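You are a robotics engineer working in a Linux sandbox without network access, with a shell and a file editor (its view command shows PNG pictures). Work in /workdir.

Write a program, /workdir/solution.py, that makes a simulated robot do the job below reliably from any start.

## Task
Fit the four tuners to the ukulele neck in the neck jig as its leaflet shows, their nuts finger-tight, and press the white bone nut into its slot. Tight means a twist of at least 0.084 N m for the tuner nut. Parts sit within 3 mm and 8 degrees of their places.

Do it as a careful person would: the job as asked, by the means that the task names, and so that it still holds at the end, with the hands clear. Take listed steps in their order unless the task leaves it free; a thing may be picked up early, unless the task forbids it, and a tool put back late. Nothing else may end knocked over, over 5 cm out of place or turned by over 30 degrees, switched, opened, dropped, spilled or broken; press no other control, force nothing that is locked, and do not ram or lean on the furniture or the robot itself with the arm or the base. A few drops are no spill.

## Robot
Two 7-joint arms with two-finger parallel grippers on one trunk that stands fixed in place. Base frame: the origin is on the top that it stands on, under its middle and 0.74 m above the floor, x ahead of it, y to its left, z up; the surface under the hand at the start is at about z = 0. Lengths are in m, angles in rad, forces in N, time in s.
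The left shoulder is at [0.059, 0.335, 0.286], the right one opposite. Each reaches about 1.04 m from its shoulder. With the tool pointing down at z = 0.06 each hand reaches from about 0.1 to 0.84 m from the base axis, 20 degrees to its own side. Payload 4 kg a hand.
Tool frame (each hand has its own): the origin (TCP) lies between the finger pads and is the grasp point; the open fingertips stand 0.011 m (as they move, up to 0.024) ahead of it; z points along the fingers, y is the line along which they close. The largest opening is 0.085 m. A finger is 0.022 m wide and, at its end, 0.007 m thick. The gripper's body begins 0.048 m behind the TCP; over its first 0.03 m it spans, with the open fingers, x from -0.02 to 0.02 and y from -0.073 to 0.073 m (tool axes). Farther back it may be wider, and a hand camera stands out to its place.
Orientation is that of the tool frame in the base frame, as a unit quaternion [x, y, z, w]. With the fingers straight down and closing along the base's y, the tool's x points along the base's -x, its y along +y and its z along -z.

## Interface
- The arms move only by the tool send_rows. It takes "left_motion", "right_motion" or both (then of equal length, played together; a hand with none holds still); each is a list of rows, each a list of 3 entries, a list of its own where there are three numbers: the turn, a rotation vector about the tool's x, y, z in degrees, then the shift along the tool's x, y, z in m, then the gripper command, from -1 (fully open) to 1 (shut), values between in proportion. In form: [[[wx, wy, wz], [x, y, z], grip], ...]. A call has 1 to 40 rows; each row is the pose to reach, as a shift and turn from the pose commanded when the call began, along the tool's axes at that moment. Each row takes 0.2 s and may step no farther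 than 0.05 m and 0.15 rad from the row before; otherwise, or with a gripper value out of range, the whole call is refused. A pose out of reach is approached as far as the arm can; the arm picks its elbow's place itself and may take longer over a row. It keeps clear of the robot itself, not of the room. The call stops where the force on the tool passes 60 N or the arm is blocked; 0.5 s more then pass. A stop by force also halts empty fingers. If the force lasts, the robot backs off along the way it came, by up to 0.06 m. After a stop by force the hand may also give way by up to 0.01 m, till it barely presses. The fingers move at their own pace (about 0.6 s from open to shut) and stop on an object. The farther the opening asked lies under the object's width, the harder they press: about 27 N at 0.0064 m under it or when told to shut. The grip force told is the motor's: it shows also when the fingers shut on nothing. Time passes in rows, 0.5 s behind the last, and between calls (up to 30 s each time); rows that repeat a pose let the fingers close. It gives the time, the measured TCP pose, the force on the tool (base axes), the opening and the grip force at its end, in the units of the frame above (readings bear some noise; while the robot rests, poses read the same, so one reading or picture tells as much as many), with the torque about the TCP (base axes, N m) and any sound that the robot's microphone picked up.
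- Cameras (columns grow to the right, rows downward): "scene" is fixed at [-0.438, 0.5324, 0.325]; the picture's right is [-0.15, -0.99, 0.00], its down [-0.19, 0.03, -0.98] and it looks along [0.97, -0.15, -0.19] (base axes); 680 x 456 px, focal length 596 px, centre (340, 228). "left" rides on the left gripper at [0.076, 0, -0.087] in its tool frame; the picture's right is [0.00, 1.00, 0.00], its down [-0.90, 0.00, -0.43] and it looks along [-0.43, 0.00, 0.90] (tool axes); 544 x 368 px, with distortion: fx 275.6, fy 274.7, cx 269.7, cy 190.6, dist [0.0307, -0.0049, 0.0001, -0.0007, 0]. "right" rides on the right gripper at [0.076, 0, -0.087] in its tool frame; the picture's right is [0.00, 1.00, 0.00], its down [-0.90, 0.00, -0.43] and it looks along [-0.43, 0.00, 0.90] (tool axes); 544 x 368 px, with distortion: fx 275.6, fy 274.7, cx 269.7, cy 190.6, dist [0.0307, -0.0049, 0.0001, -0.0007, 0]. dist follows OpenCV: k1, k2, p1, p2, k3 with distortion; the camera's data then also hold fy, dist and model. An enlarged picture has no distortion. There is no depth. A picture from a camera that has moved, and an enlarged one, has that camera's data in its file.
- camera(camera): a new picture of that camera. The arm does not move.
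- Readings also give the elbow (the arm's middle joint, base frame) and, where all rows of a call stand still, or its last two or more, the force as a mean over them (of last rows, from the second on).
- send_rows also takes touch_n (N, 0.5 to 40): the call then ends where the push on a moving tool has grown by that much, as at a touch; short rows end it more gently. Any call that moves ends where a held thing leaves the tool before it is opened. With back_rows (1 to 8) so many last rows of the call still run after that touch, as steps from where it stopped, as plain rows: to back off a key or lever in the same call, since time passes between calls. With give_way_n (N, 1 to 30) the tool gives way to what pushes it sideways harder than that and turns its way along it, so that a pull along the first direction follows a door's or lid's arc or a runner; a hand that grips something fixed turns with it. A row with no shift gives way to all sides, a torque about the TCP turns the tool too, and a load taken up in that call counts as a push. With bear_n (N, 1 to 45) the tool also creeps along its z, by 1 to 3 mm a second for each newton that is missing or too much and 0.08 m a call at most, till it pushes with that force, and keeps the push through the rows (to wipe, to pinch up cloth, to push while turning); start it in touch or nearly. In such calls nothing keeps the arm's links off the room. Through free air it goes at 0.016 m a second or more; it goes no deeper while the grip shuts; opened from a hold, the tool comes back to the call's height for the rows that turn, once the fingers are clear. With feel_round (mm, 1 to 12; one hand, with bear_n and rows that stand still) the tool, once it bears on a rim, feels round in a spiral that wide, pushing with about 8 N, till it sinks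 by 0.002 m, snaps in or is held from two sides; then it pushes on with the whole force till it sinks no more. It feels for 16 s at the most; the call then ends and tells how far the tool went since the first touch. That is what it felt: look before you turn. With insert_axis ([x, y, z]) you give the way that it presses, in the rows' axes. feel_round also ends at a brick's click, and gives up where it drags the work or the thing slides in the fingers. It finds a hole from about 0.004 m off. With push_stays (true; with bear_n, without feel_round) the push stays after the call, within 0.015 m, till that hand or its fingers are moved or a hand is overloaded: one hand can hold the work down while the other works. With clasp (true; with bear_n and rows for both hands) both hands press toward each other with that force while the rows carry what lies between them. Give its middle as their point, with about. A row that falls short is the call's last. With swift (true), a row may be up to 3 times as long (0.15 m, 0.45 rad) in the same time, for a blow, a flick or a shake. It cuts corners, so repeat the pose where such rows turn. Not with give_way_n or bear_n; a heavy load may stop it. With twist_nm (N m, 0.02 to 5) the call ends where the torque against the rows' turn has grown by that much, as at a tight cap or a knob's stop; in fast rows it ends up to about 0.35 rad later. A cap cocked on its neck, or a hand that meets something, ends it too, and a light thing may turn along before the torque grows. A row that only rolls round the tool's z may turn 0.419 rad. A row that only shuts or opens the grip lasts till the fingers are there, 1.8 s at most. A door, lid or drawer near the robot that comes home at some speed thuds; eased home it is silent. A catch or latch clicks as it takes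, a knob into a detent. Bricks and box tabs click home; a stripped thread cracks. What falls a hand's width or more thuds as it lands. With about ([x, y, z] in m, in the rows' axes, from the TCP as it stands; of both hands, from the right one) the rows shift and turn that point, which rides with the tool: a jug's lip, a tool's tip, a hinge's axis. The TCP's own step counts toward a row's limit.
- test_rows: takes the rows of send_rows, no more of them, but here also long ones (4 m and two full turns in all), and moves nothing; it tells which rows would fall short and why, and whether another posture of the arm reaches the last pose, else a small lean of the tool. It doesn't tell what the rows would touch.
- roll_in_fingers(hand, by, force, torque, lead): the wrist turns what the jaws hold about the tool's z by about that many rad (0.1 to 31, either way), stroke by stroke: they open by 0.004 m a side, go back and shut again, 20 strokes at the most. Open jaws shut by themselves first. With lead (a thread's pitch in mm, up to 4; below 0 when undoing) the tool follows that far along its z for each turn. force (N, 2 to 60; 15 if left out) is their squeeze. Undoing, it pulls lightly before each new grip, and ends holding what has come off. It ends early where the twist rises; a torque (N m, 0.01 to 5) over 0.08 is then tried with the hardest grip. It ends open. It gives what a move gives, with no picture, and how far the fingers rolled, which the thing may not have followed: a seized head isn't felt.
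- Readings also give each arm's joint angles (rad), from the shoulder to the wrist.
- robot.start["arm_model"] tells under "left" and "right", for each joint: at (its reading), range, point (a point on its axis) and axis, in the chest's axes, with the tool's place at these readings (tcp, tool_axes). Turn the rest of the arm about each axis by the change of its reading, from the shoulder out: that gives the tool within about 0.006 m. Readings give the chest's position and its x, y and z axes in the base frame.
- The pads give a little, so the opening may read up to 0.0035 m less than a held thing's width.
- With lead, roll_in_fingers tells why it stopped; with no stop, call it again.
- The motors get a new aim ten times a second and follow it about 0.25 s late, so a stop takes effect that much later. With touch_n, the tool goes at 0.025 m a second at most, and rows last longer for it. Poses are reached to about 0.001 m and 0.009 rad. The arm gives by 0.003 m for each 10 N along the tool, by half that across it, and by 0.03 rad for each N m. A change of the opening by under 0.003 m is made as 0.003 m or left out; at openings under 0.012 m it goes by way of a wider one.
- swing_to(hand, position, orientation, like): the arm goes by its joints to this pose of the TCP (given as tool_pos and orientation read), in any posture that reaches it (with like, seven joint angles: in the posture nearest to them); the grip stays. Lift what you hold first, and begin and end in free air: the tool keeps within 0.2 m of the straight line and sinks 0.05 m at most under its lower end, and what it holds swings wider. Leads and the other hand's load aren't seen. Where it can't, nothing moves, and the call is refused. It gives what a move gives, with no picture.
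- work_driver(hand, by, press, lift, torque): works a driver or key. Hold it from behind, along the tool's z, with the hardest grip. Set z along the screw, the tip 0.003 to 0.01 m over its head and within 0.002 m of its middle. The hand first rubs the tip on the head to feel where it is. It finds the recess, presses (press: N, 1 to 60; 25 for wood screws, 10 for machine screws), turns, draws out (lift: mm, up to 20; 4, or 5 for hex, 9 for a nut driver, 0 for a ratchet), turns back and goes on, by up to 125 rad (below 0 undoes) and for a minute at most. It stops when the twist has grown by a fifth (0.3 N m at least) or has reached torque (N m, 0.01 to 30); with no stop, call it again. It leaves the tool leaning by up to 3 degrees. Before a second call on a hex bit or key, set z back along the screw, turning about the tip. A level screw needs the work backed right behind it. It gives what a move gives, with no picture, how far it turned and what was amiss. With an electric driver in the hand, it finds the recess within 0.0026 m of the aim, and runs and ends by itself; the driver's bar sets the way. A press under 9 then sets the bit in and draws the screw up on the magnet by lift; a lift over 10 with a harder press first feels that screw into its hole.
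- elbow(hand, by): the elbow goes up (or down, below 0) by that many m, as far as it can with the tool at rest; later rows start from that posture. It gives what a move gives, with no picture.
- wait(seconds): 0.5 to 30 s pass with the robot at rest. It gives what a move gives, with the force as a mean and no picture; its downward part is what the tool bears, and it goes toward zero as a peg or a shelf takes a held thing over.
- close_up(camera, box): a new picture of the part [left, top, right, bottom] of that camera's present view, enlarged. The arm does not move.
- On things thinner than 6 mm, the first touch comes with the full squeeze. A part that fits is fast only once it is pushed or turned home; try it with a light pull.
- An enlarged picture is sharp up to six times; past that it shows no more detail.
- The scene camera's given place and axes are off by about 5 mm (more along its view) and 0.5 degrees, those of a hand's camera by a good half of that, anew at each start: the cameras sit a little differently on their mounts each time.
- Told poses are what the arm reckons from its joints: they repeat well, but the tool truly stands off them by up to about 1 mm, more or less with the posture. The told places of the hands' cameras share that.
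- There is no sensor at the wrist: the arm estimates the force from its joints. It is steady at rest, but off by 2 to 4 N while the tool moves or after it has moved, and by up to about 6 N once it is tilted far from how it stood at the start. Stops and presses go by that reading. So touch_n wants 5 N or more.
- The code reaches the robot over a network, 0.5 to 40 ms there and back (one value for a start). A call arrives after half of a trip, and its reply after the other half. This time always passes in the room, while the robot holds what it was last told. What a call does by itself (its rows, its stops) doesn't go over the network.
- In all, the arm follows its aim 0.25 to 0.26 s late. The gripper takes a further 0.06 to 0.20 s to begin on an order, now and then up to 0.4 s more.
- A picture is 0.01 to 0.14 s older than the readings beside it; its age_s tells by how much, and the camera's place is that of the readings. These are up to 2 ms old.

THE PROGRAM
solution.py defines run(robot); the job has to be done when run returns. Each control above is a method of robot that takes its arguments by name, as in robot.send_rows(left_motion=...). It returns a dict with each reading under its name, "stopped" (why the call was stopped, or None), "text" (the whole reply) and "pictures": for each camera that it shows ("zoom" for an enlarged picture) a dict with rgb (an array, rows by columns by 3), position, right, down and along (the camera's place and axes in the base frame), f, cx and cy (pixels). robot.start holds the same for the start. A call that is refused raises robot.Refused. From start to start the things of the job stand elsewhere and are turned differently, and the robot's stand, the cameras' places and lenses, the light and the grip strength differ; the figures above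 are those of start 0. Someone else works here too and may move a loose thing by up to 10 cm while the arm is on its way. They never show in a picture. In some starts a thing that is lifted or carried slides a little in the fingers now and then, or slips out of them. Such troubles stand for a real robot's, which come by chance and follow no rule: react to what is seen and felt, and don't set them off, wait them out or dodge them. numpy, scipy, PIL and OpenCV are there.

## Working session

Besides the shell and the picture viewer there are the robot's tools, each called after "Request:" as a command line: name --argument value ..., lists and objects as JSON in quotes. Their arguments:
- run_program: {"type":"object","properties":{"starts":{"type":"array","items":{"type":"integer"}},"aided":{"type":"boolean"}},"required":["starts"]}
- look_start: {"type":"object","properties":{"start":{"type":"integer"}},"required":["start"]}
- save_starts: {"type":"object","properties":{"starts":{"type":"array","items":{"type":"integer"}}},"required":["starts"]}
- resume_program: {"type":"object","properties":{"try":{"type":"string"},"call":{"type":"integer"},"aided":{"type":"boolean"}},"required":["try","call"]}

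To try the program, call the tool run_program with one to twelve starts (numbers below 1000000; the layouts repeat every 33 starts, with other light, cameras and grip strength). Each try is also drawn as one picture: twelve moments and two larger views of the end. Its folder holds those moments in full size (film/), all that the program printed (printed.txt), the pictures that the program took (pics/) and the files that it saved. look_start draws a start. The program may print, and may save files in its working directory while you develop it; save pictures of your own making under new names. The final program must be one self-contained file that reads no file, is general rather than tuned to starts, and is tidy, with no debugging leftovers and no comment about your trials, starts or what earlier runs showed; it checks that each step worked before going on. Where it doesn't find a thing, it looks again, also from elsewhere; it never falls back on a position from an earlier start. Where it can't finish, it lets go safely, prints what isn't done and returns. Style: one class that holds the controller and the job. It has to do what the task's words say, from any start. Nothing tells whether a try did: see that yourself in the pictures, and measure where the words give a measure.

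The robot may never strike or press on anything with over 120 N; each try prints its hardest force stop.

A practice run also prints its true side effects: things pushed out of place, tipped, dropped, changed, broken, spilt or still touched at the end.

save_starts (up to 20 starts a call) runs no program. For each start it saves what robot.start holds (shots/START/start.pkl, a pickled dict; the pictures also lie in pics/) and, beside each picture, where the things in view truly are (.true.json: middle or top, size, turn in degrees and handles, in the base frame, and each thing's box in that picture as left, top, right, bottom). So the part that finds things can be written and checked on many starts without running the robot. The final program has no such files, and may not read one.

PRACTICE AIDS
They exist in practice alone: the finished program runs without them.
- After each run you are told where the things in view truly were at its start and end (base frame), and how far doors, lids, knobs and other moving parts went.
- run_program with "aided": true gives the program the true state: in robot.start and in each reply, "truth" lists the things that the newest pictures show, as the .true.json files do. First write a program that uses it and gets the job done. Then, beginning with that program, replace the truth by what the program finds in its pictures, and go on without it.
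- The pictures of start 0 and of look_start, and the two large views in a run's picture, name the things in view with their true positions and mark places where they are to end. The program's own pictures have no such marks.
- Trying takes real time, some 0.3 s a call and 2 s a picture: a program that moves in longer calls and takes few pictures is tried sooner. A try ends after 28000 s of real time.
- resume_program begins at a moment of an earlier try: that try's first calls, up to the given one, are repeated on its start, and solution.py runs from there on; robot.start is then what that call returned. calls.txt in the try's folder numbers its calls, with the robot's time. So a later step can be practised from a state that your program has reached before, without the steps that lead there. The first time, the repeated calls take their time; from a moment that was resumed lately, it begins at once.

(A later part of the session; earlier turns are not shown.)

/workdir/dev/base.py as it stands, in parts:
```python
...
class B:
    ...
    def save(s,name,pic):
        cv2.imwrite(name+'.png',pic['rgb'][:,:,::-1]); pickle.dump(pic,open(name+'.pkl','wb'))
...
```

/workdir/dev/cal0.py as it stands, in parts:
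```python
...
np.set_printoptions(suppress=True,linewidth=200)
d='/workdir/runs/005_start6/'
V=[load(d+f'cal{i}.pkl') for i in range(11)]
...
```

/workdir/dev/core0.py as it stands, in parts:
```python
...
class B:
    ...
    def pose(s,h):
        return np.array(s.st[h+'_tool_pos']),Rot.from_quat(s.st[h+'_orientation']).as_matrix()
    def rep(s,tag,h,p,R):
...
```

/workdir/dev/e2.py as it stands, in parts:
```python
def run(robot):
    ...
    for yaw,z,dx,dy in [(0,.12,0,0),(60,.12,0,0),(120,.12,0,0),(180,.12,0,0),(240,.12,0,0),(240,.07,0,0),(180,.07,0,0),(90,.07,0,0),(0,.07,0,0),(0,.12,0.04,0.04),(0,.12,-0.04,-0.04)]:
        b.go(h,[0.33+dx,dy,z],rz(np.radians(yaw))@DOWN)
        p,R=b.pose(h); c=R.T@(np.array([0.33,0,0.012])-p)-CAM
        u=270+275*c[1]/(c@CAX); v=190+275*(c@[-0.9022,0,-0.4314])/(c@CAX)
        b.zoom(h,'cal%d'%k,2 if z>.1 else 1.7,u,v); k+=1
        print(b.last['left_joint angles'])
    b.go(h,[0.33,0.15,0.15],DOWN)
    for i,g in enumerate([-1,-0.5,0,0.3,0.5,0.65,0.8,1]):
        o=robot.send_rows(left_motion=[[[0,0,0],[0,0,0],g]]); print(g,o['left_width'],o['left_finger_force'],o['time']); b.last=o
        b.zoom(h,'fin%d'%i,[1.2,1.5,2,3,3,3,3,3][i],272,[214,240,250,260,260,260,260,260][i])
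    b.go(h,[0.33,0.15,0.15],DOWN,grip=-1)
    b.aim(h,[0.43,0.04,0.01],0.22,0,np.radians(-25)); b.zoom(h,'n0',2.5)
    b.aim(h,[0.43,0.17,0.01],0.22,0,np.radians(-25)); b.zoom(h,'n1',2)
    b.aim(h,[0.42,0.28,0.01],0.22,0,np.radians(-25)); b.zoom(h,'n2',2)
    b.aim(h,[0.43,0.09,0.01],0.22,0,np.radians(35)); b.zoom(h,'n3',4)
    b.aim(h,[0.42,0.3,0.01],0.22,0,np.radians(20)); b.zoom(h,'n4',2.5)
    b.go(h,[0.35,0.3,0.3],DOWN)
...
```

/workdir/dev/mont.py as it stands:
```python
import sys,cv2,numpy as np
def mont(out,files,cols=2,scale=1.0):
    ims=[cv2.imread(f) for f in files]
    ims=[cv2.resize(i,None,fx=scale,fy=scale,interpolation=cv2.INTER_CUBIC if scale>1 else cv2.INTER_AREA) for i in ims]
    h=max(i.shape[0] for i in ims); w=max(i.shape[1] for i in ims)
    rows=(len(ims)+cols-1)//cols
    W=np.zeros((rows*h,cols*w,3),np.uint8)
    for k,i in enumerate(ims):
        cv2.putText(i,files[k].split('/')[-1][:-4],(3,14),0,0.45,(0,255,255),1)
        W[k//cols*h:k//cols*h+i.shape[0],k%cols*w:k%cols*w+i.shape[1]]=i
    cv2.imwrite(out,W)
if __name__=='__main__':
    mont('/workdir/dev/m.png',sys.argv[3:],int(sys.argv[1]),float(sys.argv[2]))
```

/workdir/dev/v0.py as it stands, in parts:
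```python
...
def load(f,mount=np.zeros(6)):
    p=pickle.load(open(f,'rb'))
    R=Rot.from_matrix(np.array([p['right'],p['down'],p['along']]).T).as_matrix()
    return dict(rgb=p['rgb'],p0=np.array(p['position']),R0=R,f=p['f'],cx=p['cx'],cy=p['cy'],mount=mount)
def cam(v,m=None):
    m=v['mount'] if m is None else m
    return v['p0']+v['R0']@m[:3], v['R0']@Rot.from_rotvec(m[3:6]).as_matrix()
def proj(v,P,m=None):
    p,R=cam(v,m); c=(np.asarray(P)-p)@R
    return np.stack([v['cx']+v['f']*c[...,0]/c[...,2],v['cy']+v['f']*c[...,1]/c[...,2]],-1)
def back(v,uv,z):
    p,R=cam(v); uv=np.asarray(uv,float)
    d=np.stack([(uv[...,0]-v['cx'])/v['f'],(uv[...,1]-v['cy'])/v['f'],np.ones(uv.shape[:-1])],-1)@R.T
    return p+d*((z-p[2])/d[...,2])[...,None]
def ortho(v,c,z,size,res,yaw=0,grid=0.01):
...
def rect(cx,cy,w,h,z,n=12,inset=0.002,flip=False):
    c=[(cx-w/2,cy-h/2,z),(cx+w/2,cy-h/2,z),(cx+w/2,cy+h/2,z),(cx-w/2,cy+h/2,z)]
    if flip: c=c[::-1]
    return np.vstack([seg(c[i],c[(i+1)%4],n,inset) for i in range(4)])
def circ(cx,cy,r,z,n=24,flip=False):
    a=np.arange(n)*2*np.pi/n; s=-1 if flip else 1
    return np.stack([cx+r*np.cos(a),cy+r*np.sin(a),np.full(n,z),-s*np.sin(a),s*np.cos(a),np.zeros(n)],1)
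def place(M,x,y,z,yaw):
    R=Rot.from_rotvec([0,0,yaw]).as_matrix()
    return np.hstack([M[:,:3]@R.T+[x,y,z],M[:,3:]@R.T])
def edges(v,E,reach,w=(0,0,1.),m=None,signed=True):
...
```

```bash
cd /workdir; cat >> dev/v0.py <<'E'

def fit(views,model,x0,reaches,scale,verbose=False,prior=None,**kw):
    x=np.array(x0,float); scale=np.broadcast_to(scale,x.shape)
    for reach in reaches:
        obs=[]
        for i,v in enumerate(views):
            E,m=model(x,i); obs.append(edges(v,E,reach,m=m,**kw))
        w0=np.concatenate([o[2] for o in obs])
        def res(x):
            r=[]
            for i,(v,(q,n,w)) in enumerate(zip(views,obs)):
                E,m=model(x,i); r.append(np.sum((proj(v,E[:,:3],m)-q)*n,1))
            if prior: r.append(prior(x))
            return np.concatenate(r)
        r=res(x); J=np.stack([(res(x+1e-2*scale*e)-r)*100 for e in np.eye(len(x))],1); d=np.zeros(len(x))
        for k in range(8):
            e=r+J@d; w=np.ones(len(r)); s=max(0.5,reach/2/1.5**k); w[:len(w0)]=w0/(1+(e[:len(w0)]/s)**2)
            d=-np.linalg.solve(J.T@(J*w[:,None])+1e-6*np.eye(len(x)),J.T@(w*r))
        x=x+d*scale
        if verbose: print(reach,np.round(np.median(np.abs(e[:len(w0)][w0>0])),3),np.round((w0>0).mean(),2),np.round(x*1000,2))
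    return x
def tool(f):
    p=pickle.load(open(f,'rb')); st=p['st']; h='left' if 'left_width' in st else 'right'
    return np.array(st[h+'_tool_pos']),Rot.from_quat(st[h+'_orientation']).as_matrix(),st[h+'_width']
E
cat > dev/cal1.py <<'E'
import sys; sys.path.insert(0,'/workdir/dev')
from v0 import *
np.set_printoptions(suppress=True,linewidth=200,precision=2)
d='/workdir/runs/006_start6/'
def jig(W=.088,H=.072,pw=.023,ph=.021,a=.048,b=.04):
    return np.vstack([rect(0,0,W,H,0,20,.003)]+[rect(sx*a/2,sy*b/2,pw,ph,0,8,.003,True) for sx in(-1,1) for sy in (-1,1)])
for h in ('left','right'):
    V=[load(d+f'{h}cal{i}.pkl') for i in range(10)]
    per=[]
    for k,v in enumerate(V):
        best=None
        for dx in np.arange(-.008,.0081,.002):
          for dy in np.arange(-.008,.0081,.002):
            q,n,w=edges(v,place(jig(),0.321+dx,-0.011+dy,.015,np.pi/2),3)
            if best is None or w.sum()>best[0]: best=(w.sum(),dx,dy)
        x=fit([v],lambda x,i:(place(jig(),*x),None),[0.321+best[1],-.011+best[2],.015,np.pi/2],[8,4,2],[1e-3]*3+[1e-2])
        p,R,w=tool(d+f'{h}cal{k}.pkl')
        print(np.round(x*1000,2),'cam in tool',R.T@(v['p0']-p)*1000,Rot.from_matrix(R.T@v['R0']).as_rotvec()*1000); per.append(x)
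    def model(x,i): return place(jig(),*x[6:10]),x[:6]
    def r0(x):
        return np.concatenate([(proj(v,model(x,i)[0][::8,:3],x[:6])-proj(v,place(jig(),*per[i])[::8,:3])).ravel() for i,v in enumerate(V)]+[[(x[8]-.015)*1e6]])
    x=least_squares(r0,np.r_[np.zeros(6),per[0]],x_scale=1e-3).x
    x=fit(V,model,x,[5,3,2],1e-3,True,prior=lambda x:[(x[8]-.015)*1e6])
    for v in V:
        v['mount']=x[:6]
        y=fit([v],lambda y,i:(place(jig(),*y),None),x[6:10],[3,2],[1e-3]*3+[1e-2]); print(np.round((y-x[6:10])*1000,2))
    np.save(f'/workdir/dev/mount6{h}.npy',x[:6])
    y=fit(V,lambda y,i:(place(jig(*y),*x[6:10]),None),[.088,.072,.023,.021,.048,.04],[2],1e-3,True)
E
python3 dev/cal1.py; cd runs/006_start6;  python3 ../../dev/mont.py 4 0.9 leftfin0.png leftfin1.png leftfin2.png rightfin2.png neck3.png neck4.png neck5.png neck1.png tun0.png tun1.png tun2.png tun3.png
```

```text
[ 327.29  -10.45    8.78 1581.73] cam in tool [ 75.17   0.05 -85.85] [-348.95 -350.05 1540.32]
[ 320.75   -5.43    8.51 1581.19] cam in tool [ 76.2   -1.27 -86.1 ] [-347.99 -347.17 1542.03]
[ 315.59  -12.22    8.67 1579.12] cam in tool [ 77.06   0.28 -86.01] [-348.58 -348.11 1540.7 ]
[ 320.15  -17.04    9.11 1580.07] cam in tool [ 76.03   1.19 -86.01] [-348.99 -349.96 1543.4 ]
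[ 315.56  -11.82    8.67 1579.09] cam in tool [ 77.1   0.2 -86.1] [-350.16 -347.01 1542.39]
[ 320.61   -5.32    8.59 1580.93] cam in tool [ 76.48  -0.98 -85.91] [-349.99 -347.75 1542.11]
[ 327.28  -10.52    8.82 1581.99] cam in tool [ 74.9   -0.39 -86.  ] [-348.85 -348.44 1542.14]
[ 327.31  -10.27    8.32 1581.45] cam in tool [ 75.    -0.24 -85.7 ] [-348.92 -349.12 1541.04]
[ 328.21  -10.69    8.99 1582.13] cam in tool [ 75.07  -0.24 -85.95] [-349.37 -348.83 1540.77]
[ 326.19  -10.63    8.6  1580.85] cam in tool [ 75.3   -0.27 -86.1 ] [-348.6  -349.24 1542.04]
5 0.267 0.99 [   1.9    -2.86   -8.28   -1.66  -14.36   21.09  321.43  -11.27   15.   1556.5 ]
3 0.266 0.99 [   1.91   -2.85   -8.27   -1.63  -14.42   21.28  321.43  -11.27   15.   1556.3 ]
2 0.24 0.94 [   2.02   -2.84   -8.23   -1.58  -15.03   21.97  321.43  -11.26   15.   1555.5 ]
[-0.01 -0.01  0.17  0.93]
[ 0.18 -0.02 -0.1   0.  ]
[ 0.07 -0.1   0.03 -1.72]
[-0.04  0.07  0.49 -1.14]
[ 0.07  0.17  0.06 -1.42]
[-0.12  0.03 -0.05 -0.28]
[-0.06  0.02  0.19  1.36]
[ 0.09  0.   -0.29  0.45]
[-0.13  0.54  0.59  0.84]
[-0.   -0.97 -0.21  0.66]
2 0.232 0.94 [88.03 72.09 22.94 20.94 47.99 40.05]
[ 319.95  -13.05   20.24 1562.73] cam in tool [ 75.87   0.07 -86.75] [-348.54 -348.57 1541.92]
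[ 319.1   -10.3    20.32 1562.68] cam in tool [ 76.3    0.34 -86.7 ] [-349.24 -349.25 1539.91]
[ 322.08   -9.4    20.18 1561.5 ] cam in tool [ 76.83  -0.15 -86.65] [-349.82 -347.99 1542.17]
[ 323.11  -11.76   19.82 1562.21] cam in tool [ 76.64  -0.67 -86.37] [-347.88 -347.17 1543.19]
[ 321.93   -9.39   20.16 1561.76] cam in tool [ 76.85   0.18 -86.51] [-348.64 -348.21 1543.12]
[ 319.34  -10.19   20.23 1562.26] cam in tool [ 76.08   0.81 -86.51] [-349.43 -349.16 1540.77]
[ 319.95  -13.31   20.19 1562.79] cam in tool [ 75.35  -0.35 -86.7 ] [-346.88 -348.92 1540.92]
[ 319.97  -13.44   19.93 1562.19] cam in tool [ 75.66   0.05 -86.4 ] [-347.9  -348.58 1541.35]
[ 319.58  -12.85   20.11 1562.01] cam in tool [ 75.83  -0.3  -86.15] [-349.74 -347.98 1541.21]
[ 320.5   -13.01   20.09 1563.21] cam in tool [ 75.58   0.15 -86.36] [-347.76 -346.99 1541.49]
5 0.296 1.0 [   0.72   -1.29    5.11    0.06    6.62   -9.49  321.02  -11.32   15.   1573.5 ]
3 0.297 0.99 [   0.7    -1.29    5.11    0.07    6.77   -9.54  321.02  -11.32   15.   1573.58]
2 0.296 0.99 [   0.69   -1.29    5.1     0.07    6.82   -9.56  321.02  -11.33   15.   1573.62]
[-0.04  0.15  0.06  0.2 ]
[-0.05 -0.02  0.13  0.38]
[ 0.02  0.01  0.01 -1.01]
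[-0.02 -0.12 -0.35 -0.15]
[-0.15  0.1  -0.02 -0.82]
[ 0.15  0.08  0.06 -0.11]
[-0.02 -0.17  0.01  0.22]
[ 0.02 -0.14 -0.24 -0.22]
[ 0.07  0.   -0.18 -0.31]
[0.04 0.55 0.05 0.5 ]
2 0.262 0.99 [88.09 72.   22.9  20.87 48.01 39.97]
```

View /workdir/dev/m.png

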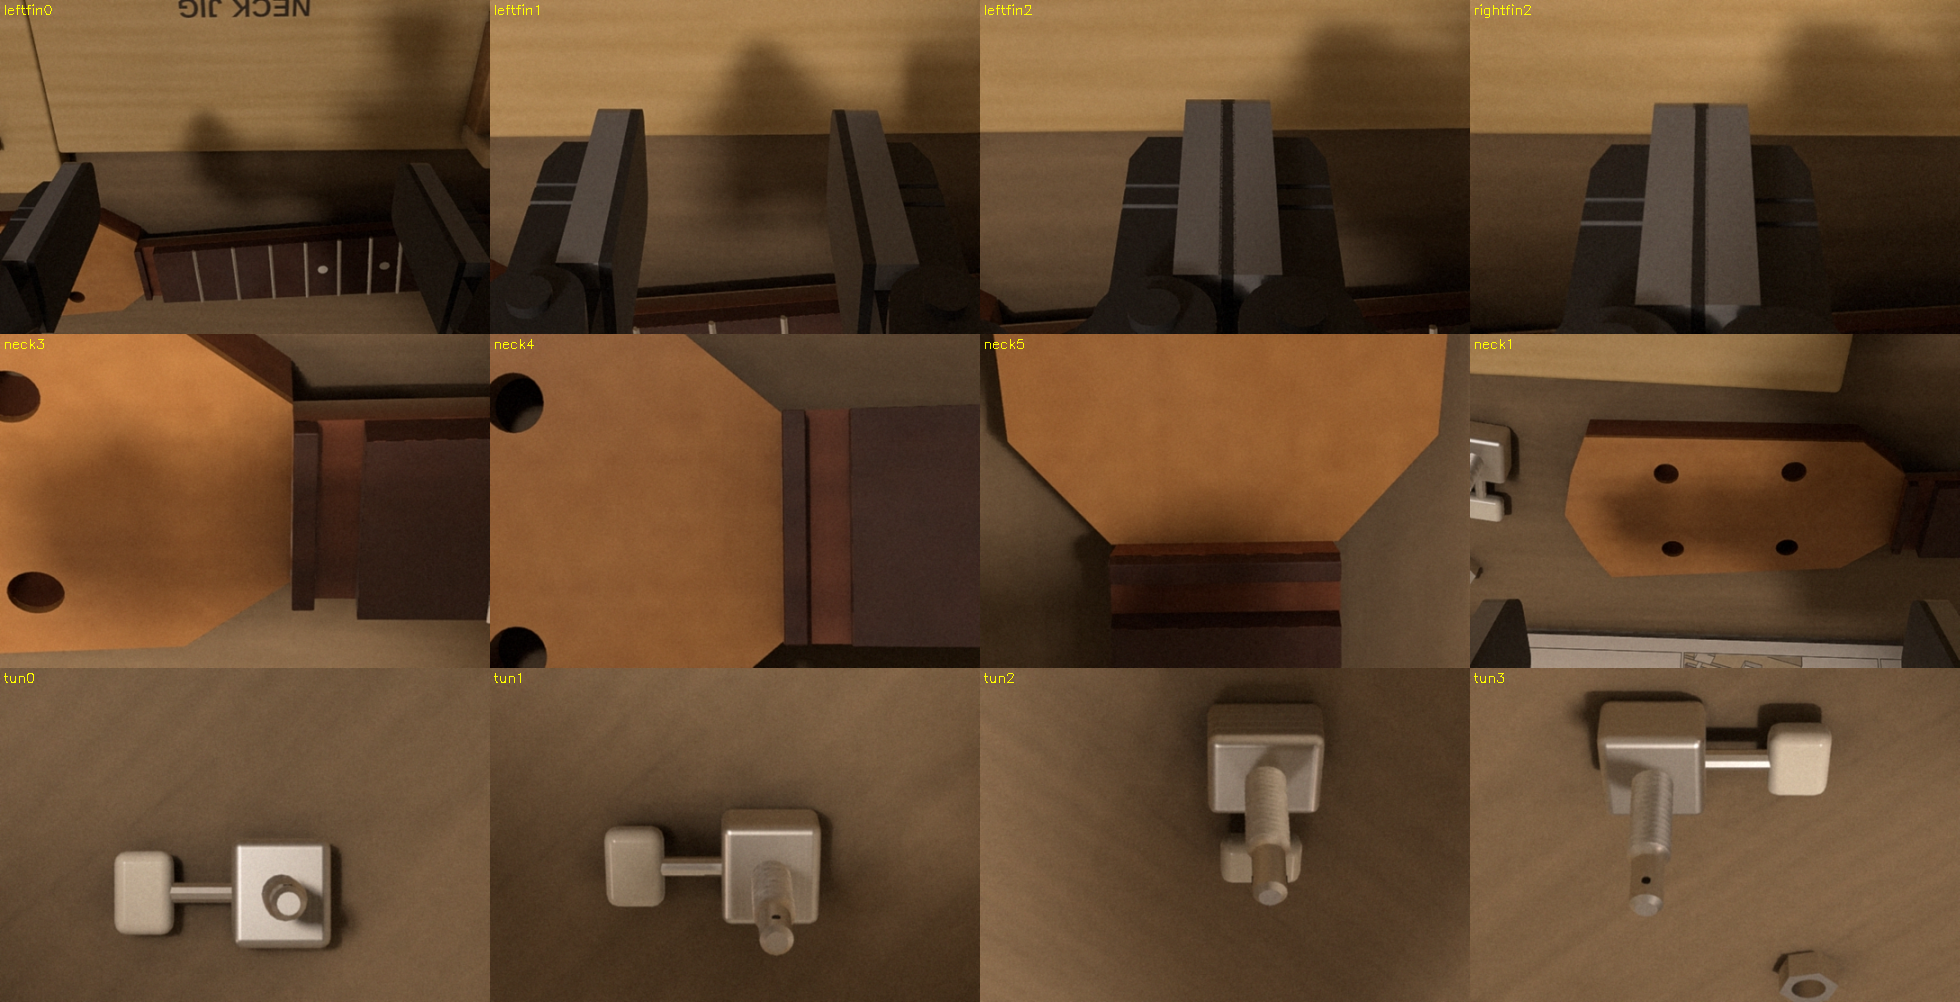

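```bash
cd /workdir; cat > dev/geo1.py <<'E'
import sys; sys.path.insert(0,'/workdir/dev')
from v0 import *
np.set_printoptions(suppress=True,linewidth=200,precision=2)
d='/workdir/runs/006_start6/'; d5='/workdir/runs/005_start6/'; d4='/workdir/runs/004_start6/'
mL=np.load('dev/mount6left.npy'); mR=np.load('dev/mount6right.npy')
V=[load(d+f'neck{i}.pkl',mL) for i in range(6)]
# holes
def holes(r=.0047,a=.048,b=.04): return np.vstack([circ(sx*a/2,sy*b/2,r,0,24,True) for sx in(-1,1) for sy in (-1,1)])
per=[]
for v in V[:3]:
    best=max(((edges(v,place(holes(),0.44+dx,0.02+dy,.012,np.radians(93)),3,w=(1,0,0))[2].sum(),dx,dy) for dx in np.arange(-.015,.015,.001) for dy in np.arange(-.015,.015,.001)))
    x=fit([v],lambda x,i:(place(holes(x[4]),*x[:4]),None),[.44+best[1],.02+best[2],.012,np.radians(93),.0047],[8,4,2],1e-3,w=(1,0,0)); print(x*1000); per.append(x)
x=per[0]
a=ortho(V[0],x[:2],x[2],(0.19,0.09),0.0002,x[3])
x1=per[1]
b=ortho(V[4],x[:2]+0.073*np.array([np.cos(x[3]),np.sin(x[3])]),x[2]+0.008,(0.0375,0.045),0.0001,x[3],0.005)
c=ortho(V[3],x[:2]+0.073*np.array([np.cos(x[3]),np.sin(x[3])]),x[2]+0.008,(0.0375,0.045),0.0001,x[3],0.005)
e=ortho(load(d4+'neck.pkl',mL),x[:2]+0.12*np.array([np.cos(x[3]),np.sin(x[3])]),x[2]+0.008,(0.425,0.09),0.00025,x[3])
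f=ortho(load(d4+'heelz.pkl',mL),(0.3212,-.0113+.27),0.012,(0.17,0.1),0.0002,np.pi/2)
g=ortho(load(d4+'heelz.pkl',mL),(0.3212,-.0113+.27),0.036,(0.17,0.1),0.0002,np.pi/2)
cv2.imwrite('/workdir/dev/m.png',np.vstack([np.hstack([a,b,c])[:,:1698],e[:,:1698],np.hstack([f,g])[:,:1698]]))
E
python3 dev/geo1.py
```

```text
[ 441.14   25.     11.26 1631.98    4.61]
[ 440.39   24.89   11.79 1629.3     4.6 ]
[ 441.4    25.52   11.11 1628.6     4.55]
```

View /workdir/dev/m.png

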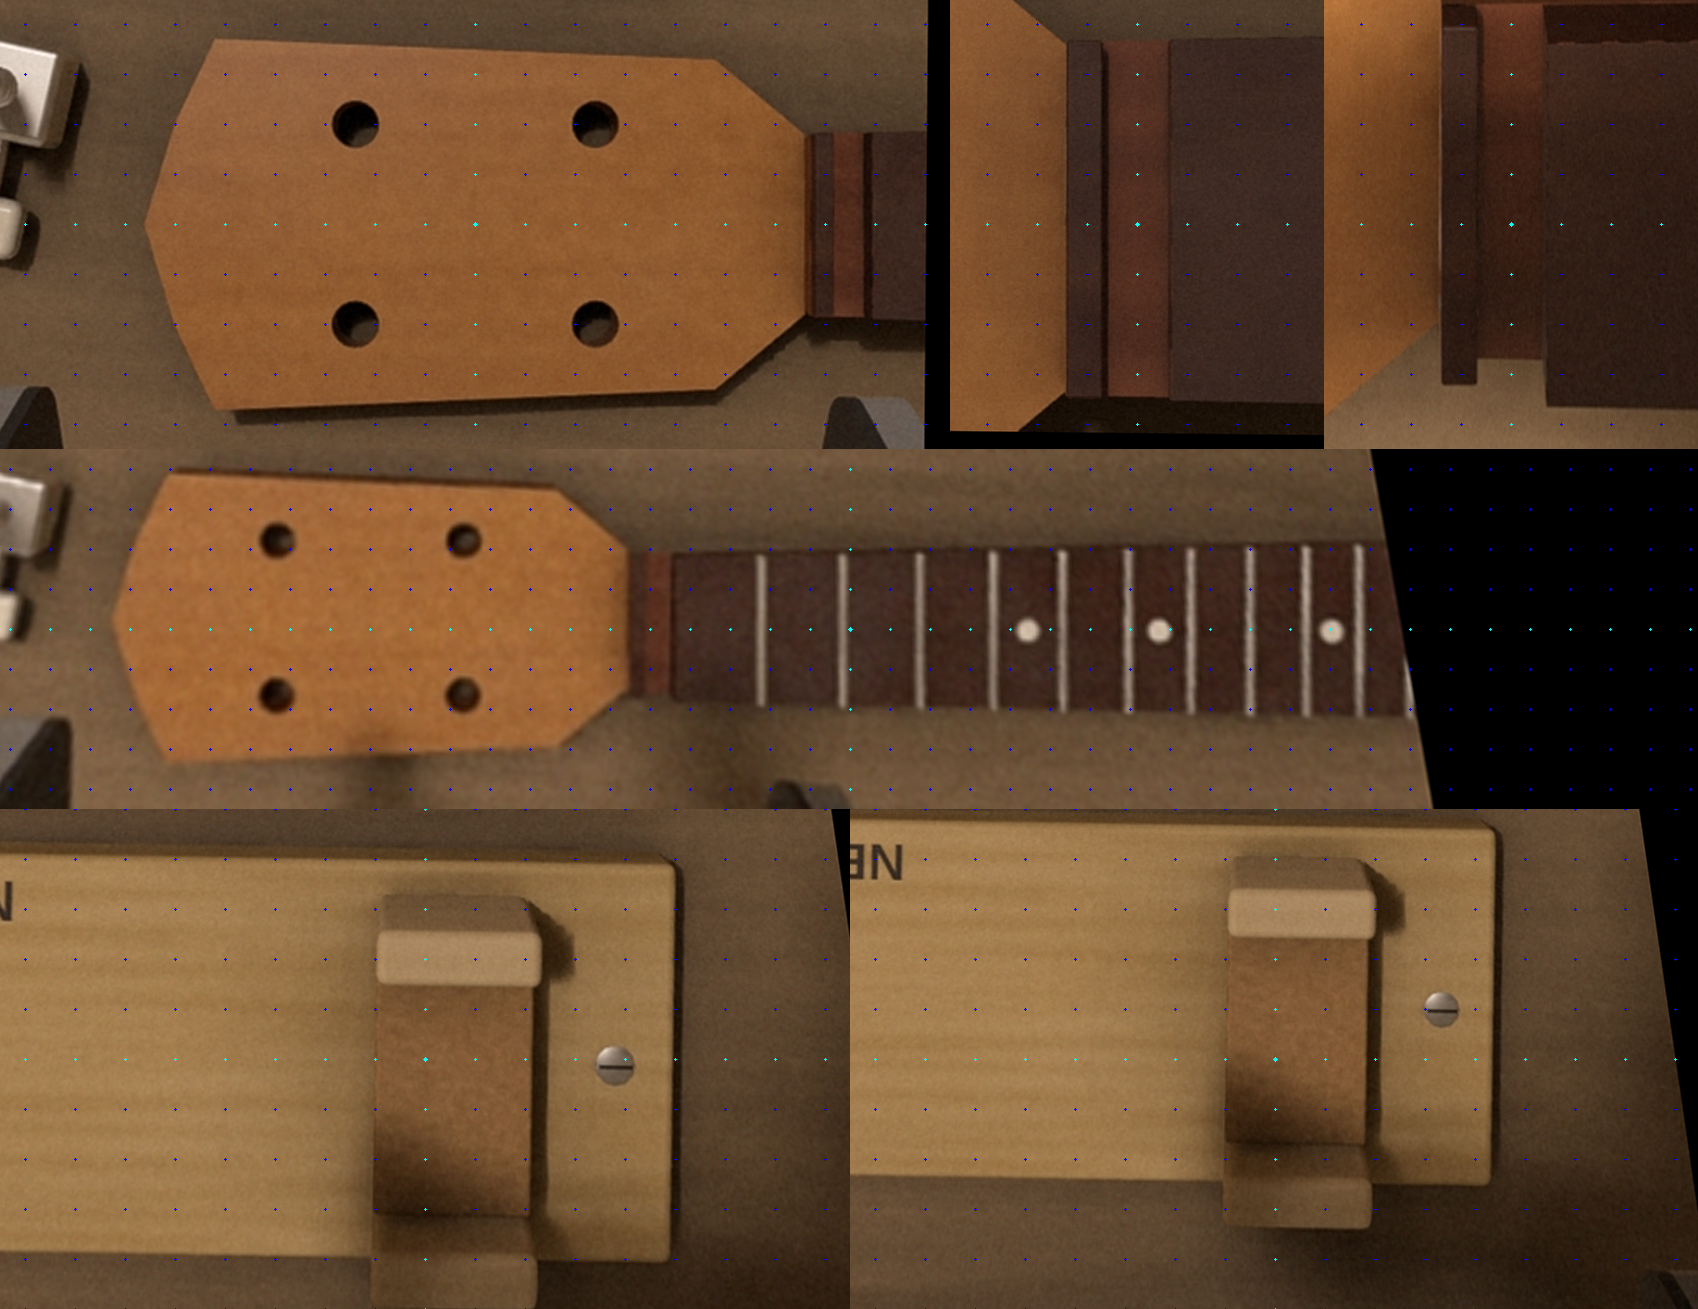

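```bash
cd /workdir; cat > dev/geo2.py <<'E'
import sys; sys.path.insert(0,'/workdir/dev')
from v0 import *
np.set_printoptions(suppress=True,linewidth=200,precision=2)
d='/workdir/runs/006_start6/'; d5='/workdir/runs/005_start6/'; d4='/workdir/runs/004_start6/'
mL=np.load('dev/mount6left.npy'); mR=np.load('dev/mount6right.npy')
T=[load(d+f'tun{i}.pkl',mR) for i in range(4)]
def tri(obs):
    A=np.zeros((3,3)); b=np.zeros(3)
    for v,uv in obs:
        p,R=cam(v); r=back(v,uv,0.)-p; r/=np.linalg.norm(r); M=np.eye(3)-np.outer(r,r); A+=M; b+=M@p
    return np.linalg.solve(A,b)
k=1/0.9
top=tri([(T[0],(288*k,(903-668)*k)),(T[1],((776-490)*k,(941-668)*k)),(T[2],((1270-980)*k,(897-668)*k)),(T[3],((1646-1470)*k,(906-668)*k))]); print(top*1000)
yaw=np.radians(134+90)
def side(v,c,yaw,size,res):
    n=[int(s/res) for s in size]
    X,Z=np.meshgrid((np.arange(n[0])-n[0]//2)*res,(n[1]-np.arange(n[1]))*res-0.005)
    P=np.stack([c[0]+np.cos(yaw)*X,c[1]+np.sin(yaw)*X,Z],-1); uv=proj(v,P).astype(np.float32)
    im=cv2.remap(v['rgb'][:,:,::-1].copy(),uv[...,0],uv[...,1],cv2.INTER_CUBIC)
    for a in np.arange(-40,41)*.005:
        for b in np.arange(0,12)*.005: cv2.circle(im,(int(round(n[0]//2+a/res)),int(round(n[1]-(b+.005)/res))),1,(255,255,0) if a==0 or b==0 else (255,0,0),-1)
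    return im
c=top[:2]+0.01*np.array([np.cos(yaw),np.sin(yaw)])
r1=np.hstack([ortho(T[i],c,0.012,(0.056,0.036),0.0001,yaw,0.005) for i in (0,1,3)])
r2=np.hstack([side(T[3],top,yaw,(0.056,0.052),0.0001),side(T[2],top,yaw+np.pi/2,(0.056,0.052),0.0001),ortho(load(d5+'b0.pkl',mR),(0.054,-0.166),0.01,(0.056,0.052),0.0001,np.radians(131),0.005)])
R0=load(d+'rack0.pkl',mR)
r3=np.hstack([ortho(R0,(0.4,-0.2),0.014,(0.18,0.054),0.00015,np.pi/2,0.01),ortho(load(d4+'nutz.pkl',mR),(0.231,-0.18),0.006,(0.024,0.018),0.00005,np.radians(28),0.005)])
w=min(r.shape[1] for r in (r1,r2,r3))
cv2.imwrite('/workdir/dev/m.png',np.vstack([r[:,:w] for r in (r1,r2,r3)]))
W=load(d4+'rack1.pkl',mR)
def washer(a,b): return np.vstack([circ(0,0,a,0,40),circ(0,0,b,0,30,True)])
x=fit([R0,load(d+'rack1.pkl',mR),load(d+'rack2.pkl',mR)],lambda x,i:(place(washer(x[3],x[4]),*x[:3],0),None),[.4,-.22,.016,.008,.0043],[5,3,2],1e-3,True,w=(0,.7,-1.5))
E
python3 dev/geo2.py
```

```text
[ 314.51 -215.8    41.37]Traceback (most recent call last):
  File "/workdir/dev/geo2.py", line 27, in <module>
    r3=np.hstack([ortho(R0,(0.4,-0.2),0.014,(0.18,0.054),0.00015,np.pi/2,0.01),ortho(load(d4+'nutz.pkl',mR),(0.231,-0.18),0.006,(0.024,0.018),0.00005,np.radians(28),0.005)])
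    return _nx.concatenate(arrs, 1, dtype=dtype, casting=casting)
           ~~~~~~~~~~~~~~~^^^^^^^^^^^^^^^^^^^^^^^^^^^^^^^^^^^^^^^
ValueError: all the input array dimensions except for the concatenation axis must match exactly, but along dimension 0, the array at index 0 has size 360 and the array at index 1 has size 359
```

View /workdir/dev/m.png

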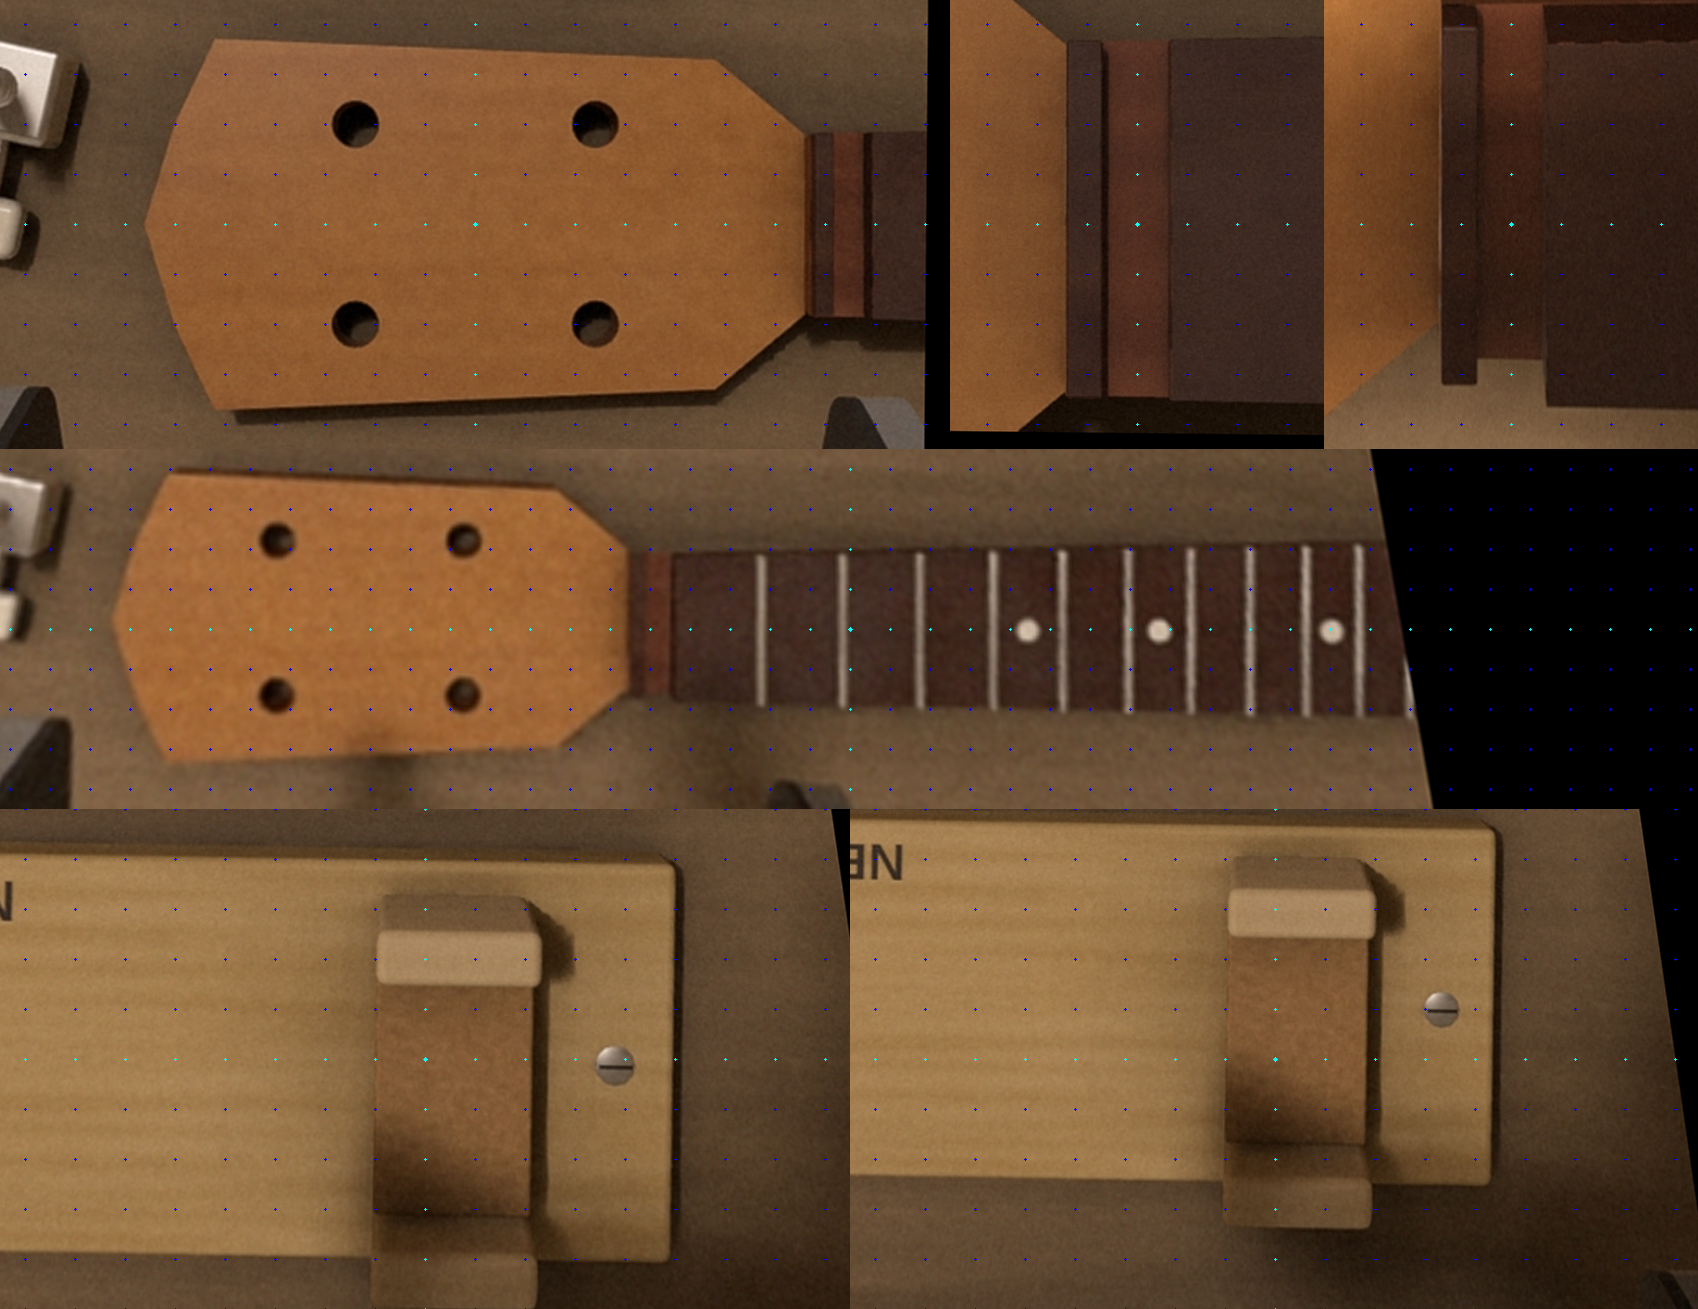

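```bash
cd /workdir; sed -i 's/n=\[int(s\/res) for s in size\]/n=[int(round(s\/res)) for s in size]/' dev/v0.py dev/geo2.py; python3 dev/geo2.py
```

```text
[ 314.51 -215.8    41.37]
5 0.72 0.95 [ 400.41 -221.38   14.15    8.15    3.74]
3 0.699 1.0 [ 400.44 -221.44   14.22    8.16    3.69]
2 0.679 0.99 [ 400.43 -221.43   14.21    8.18    3.68]
```

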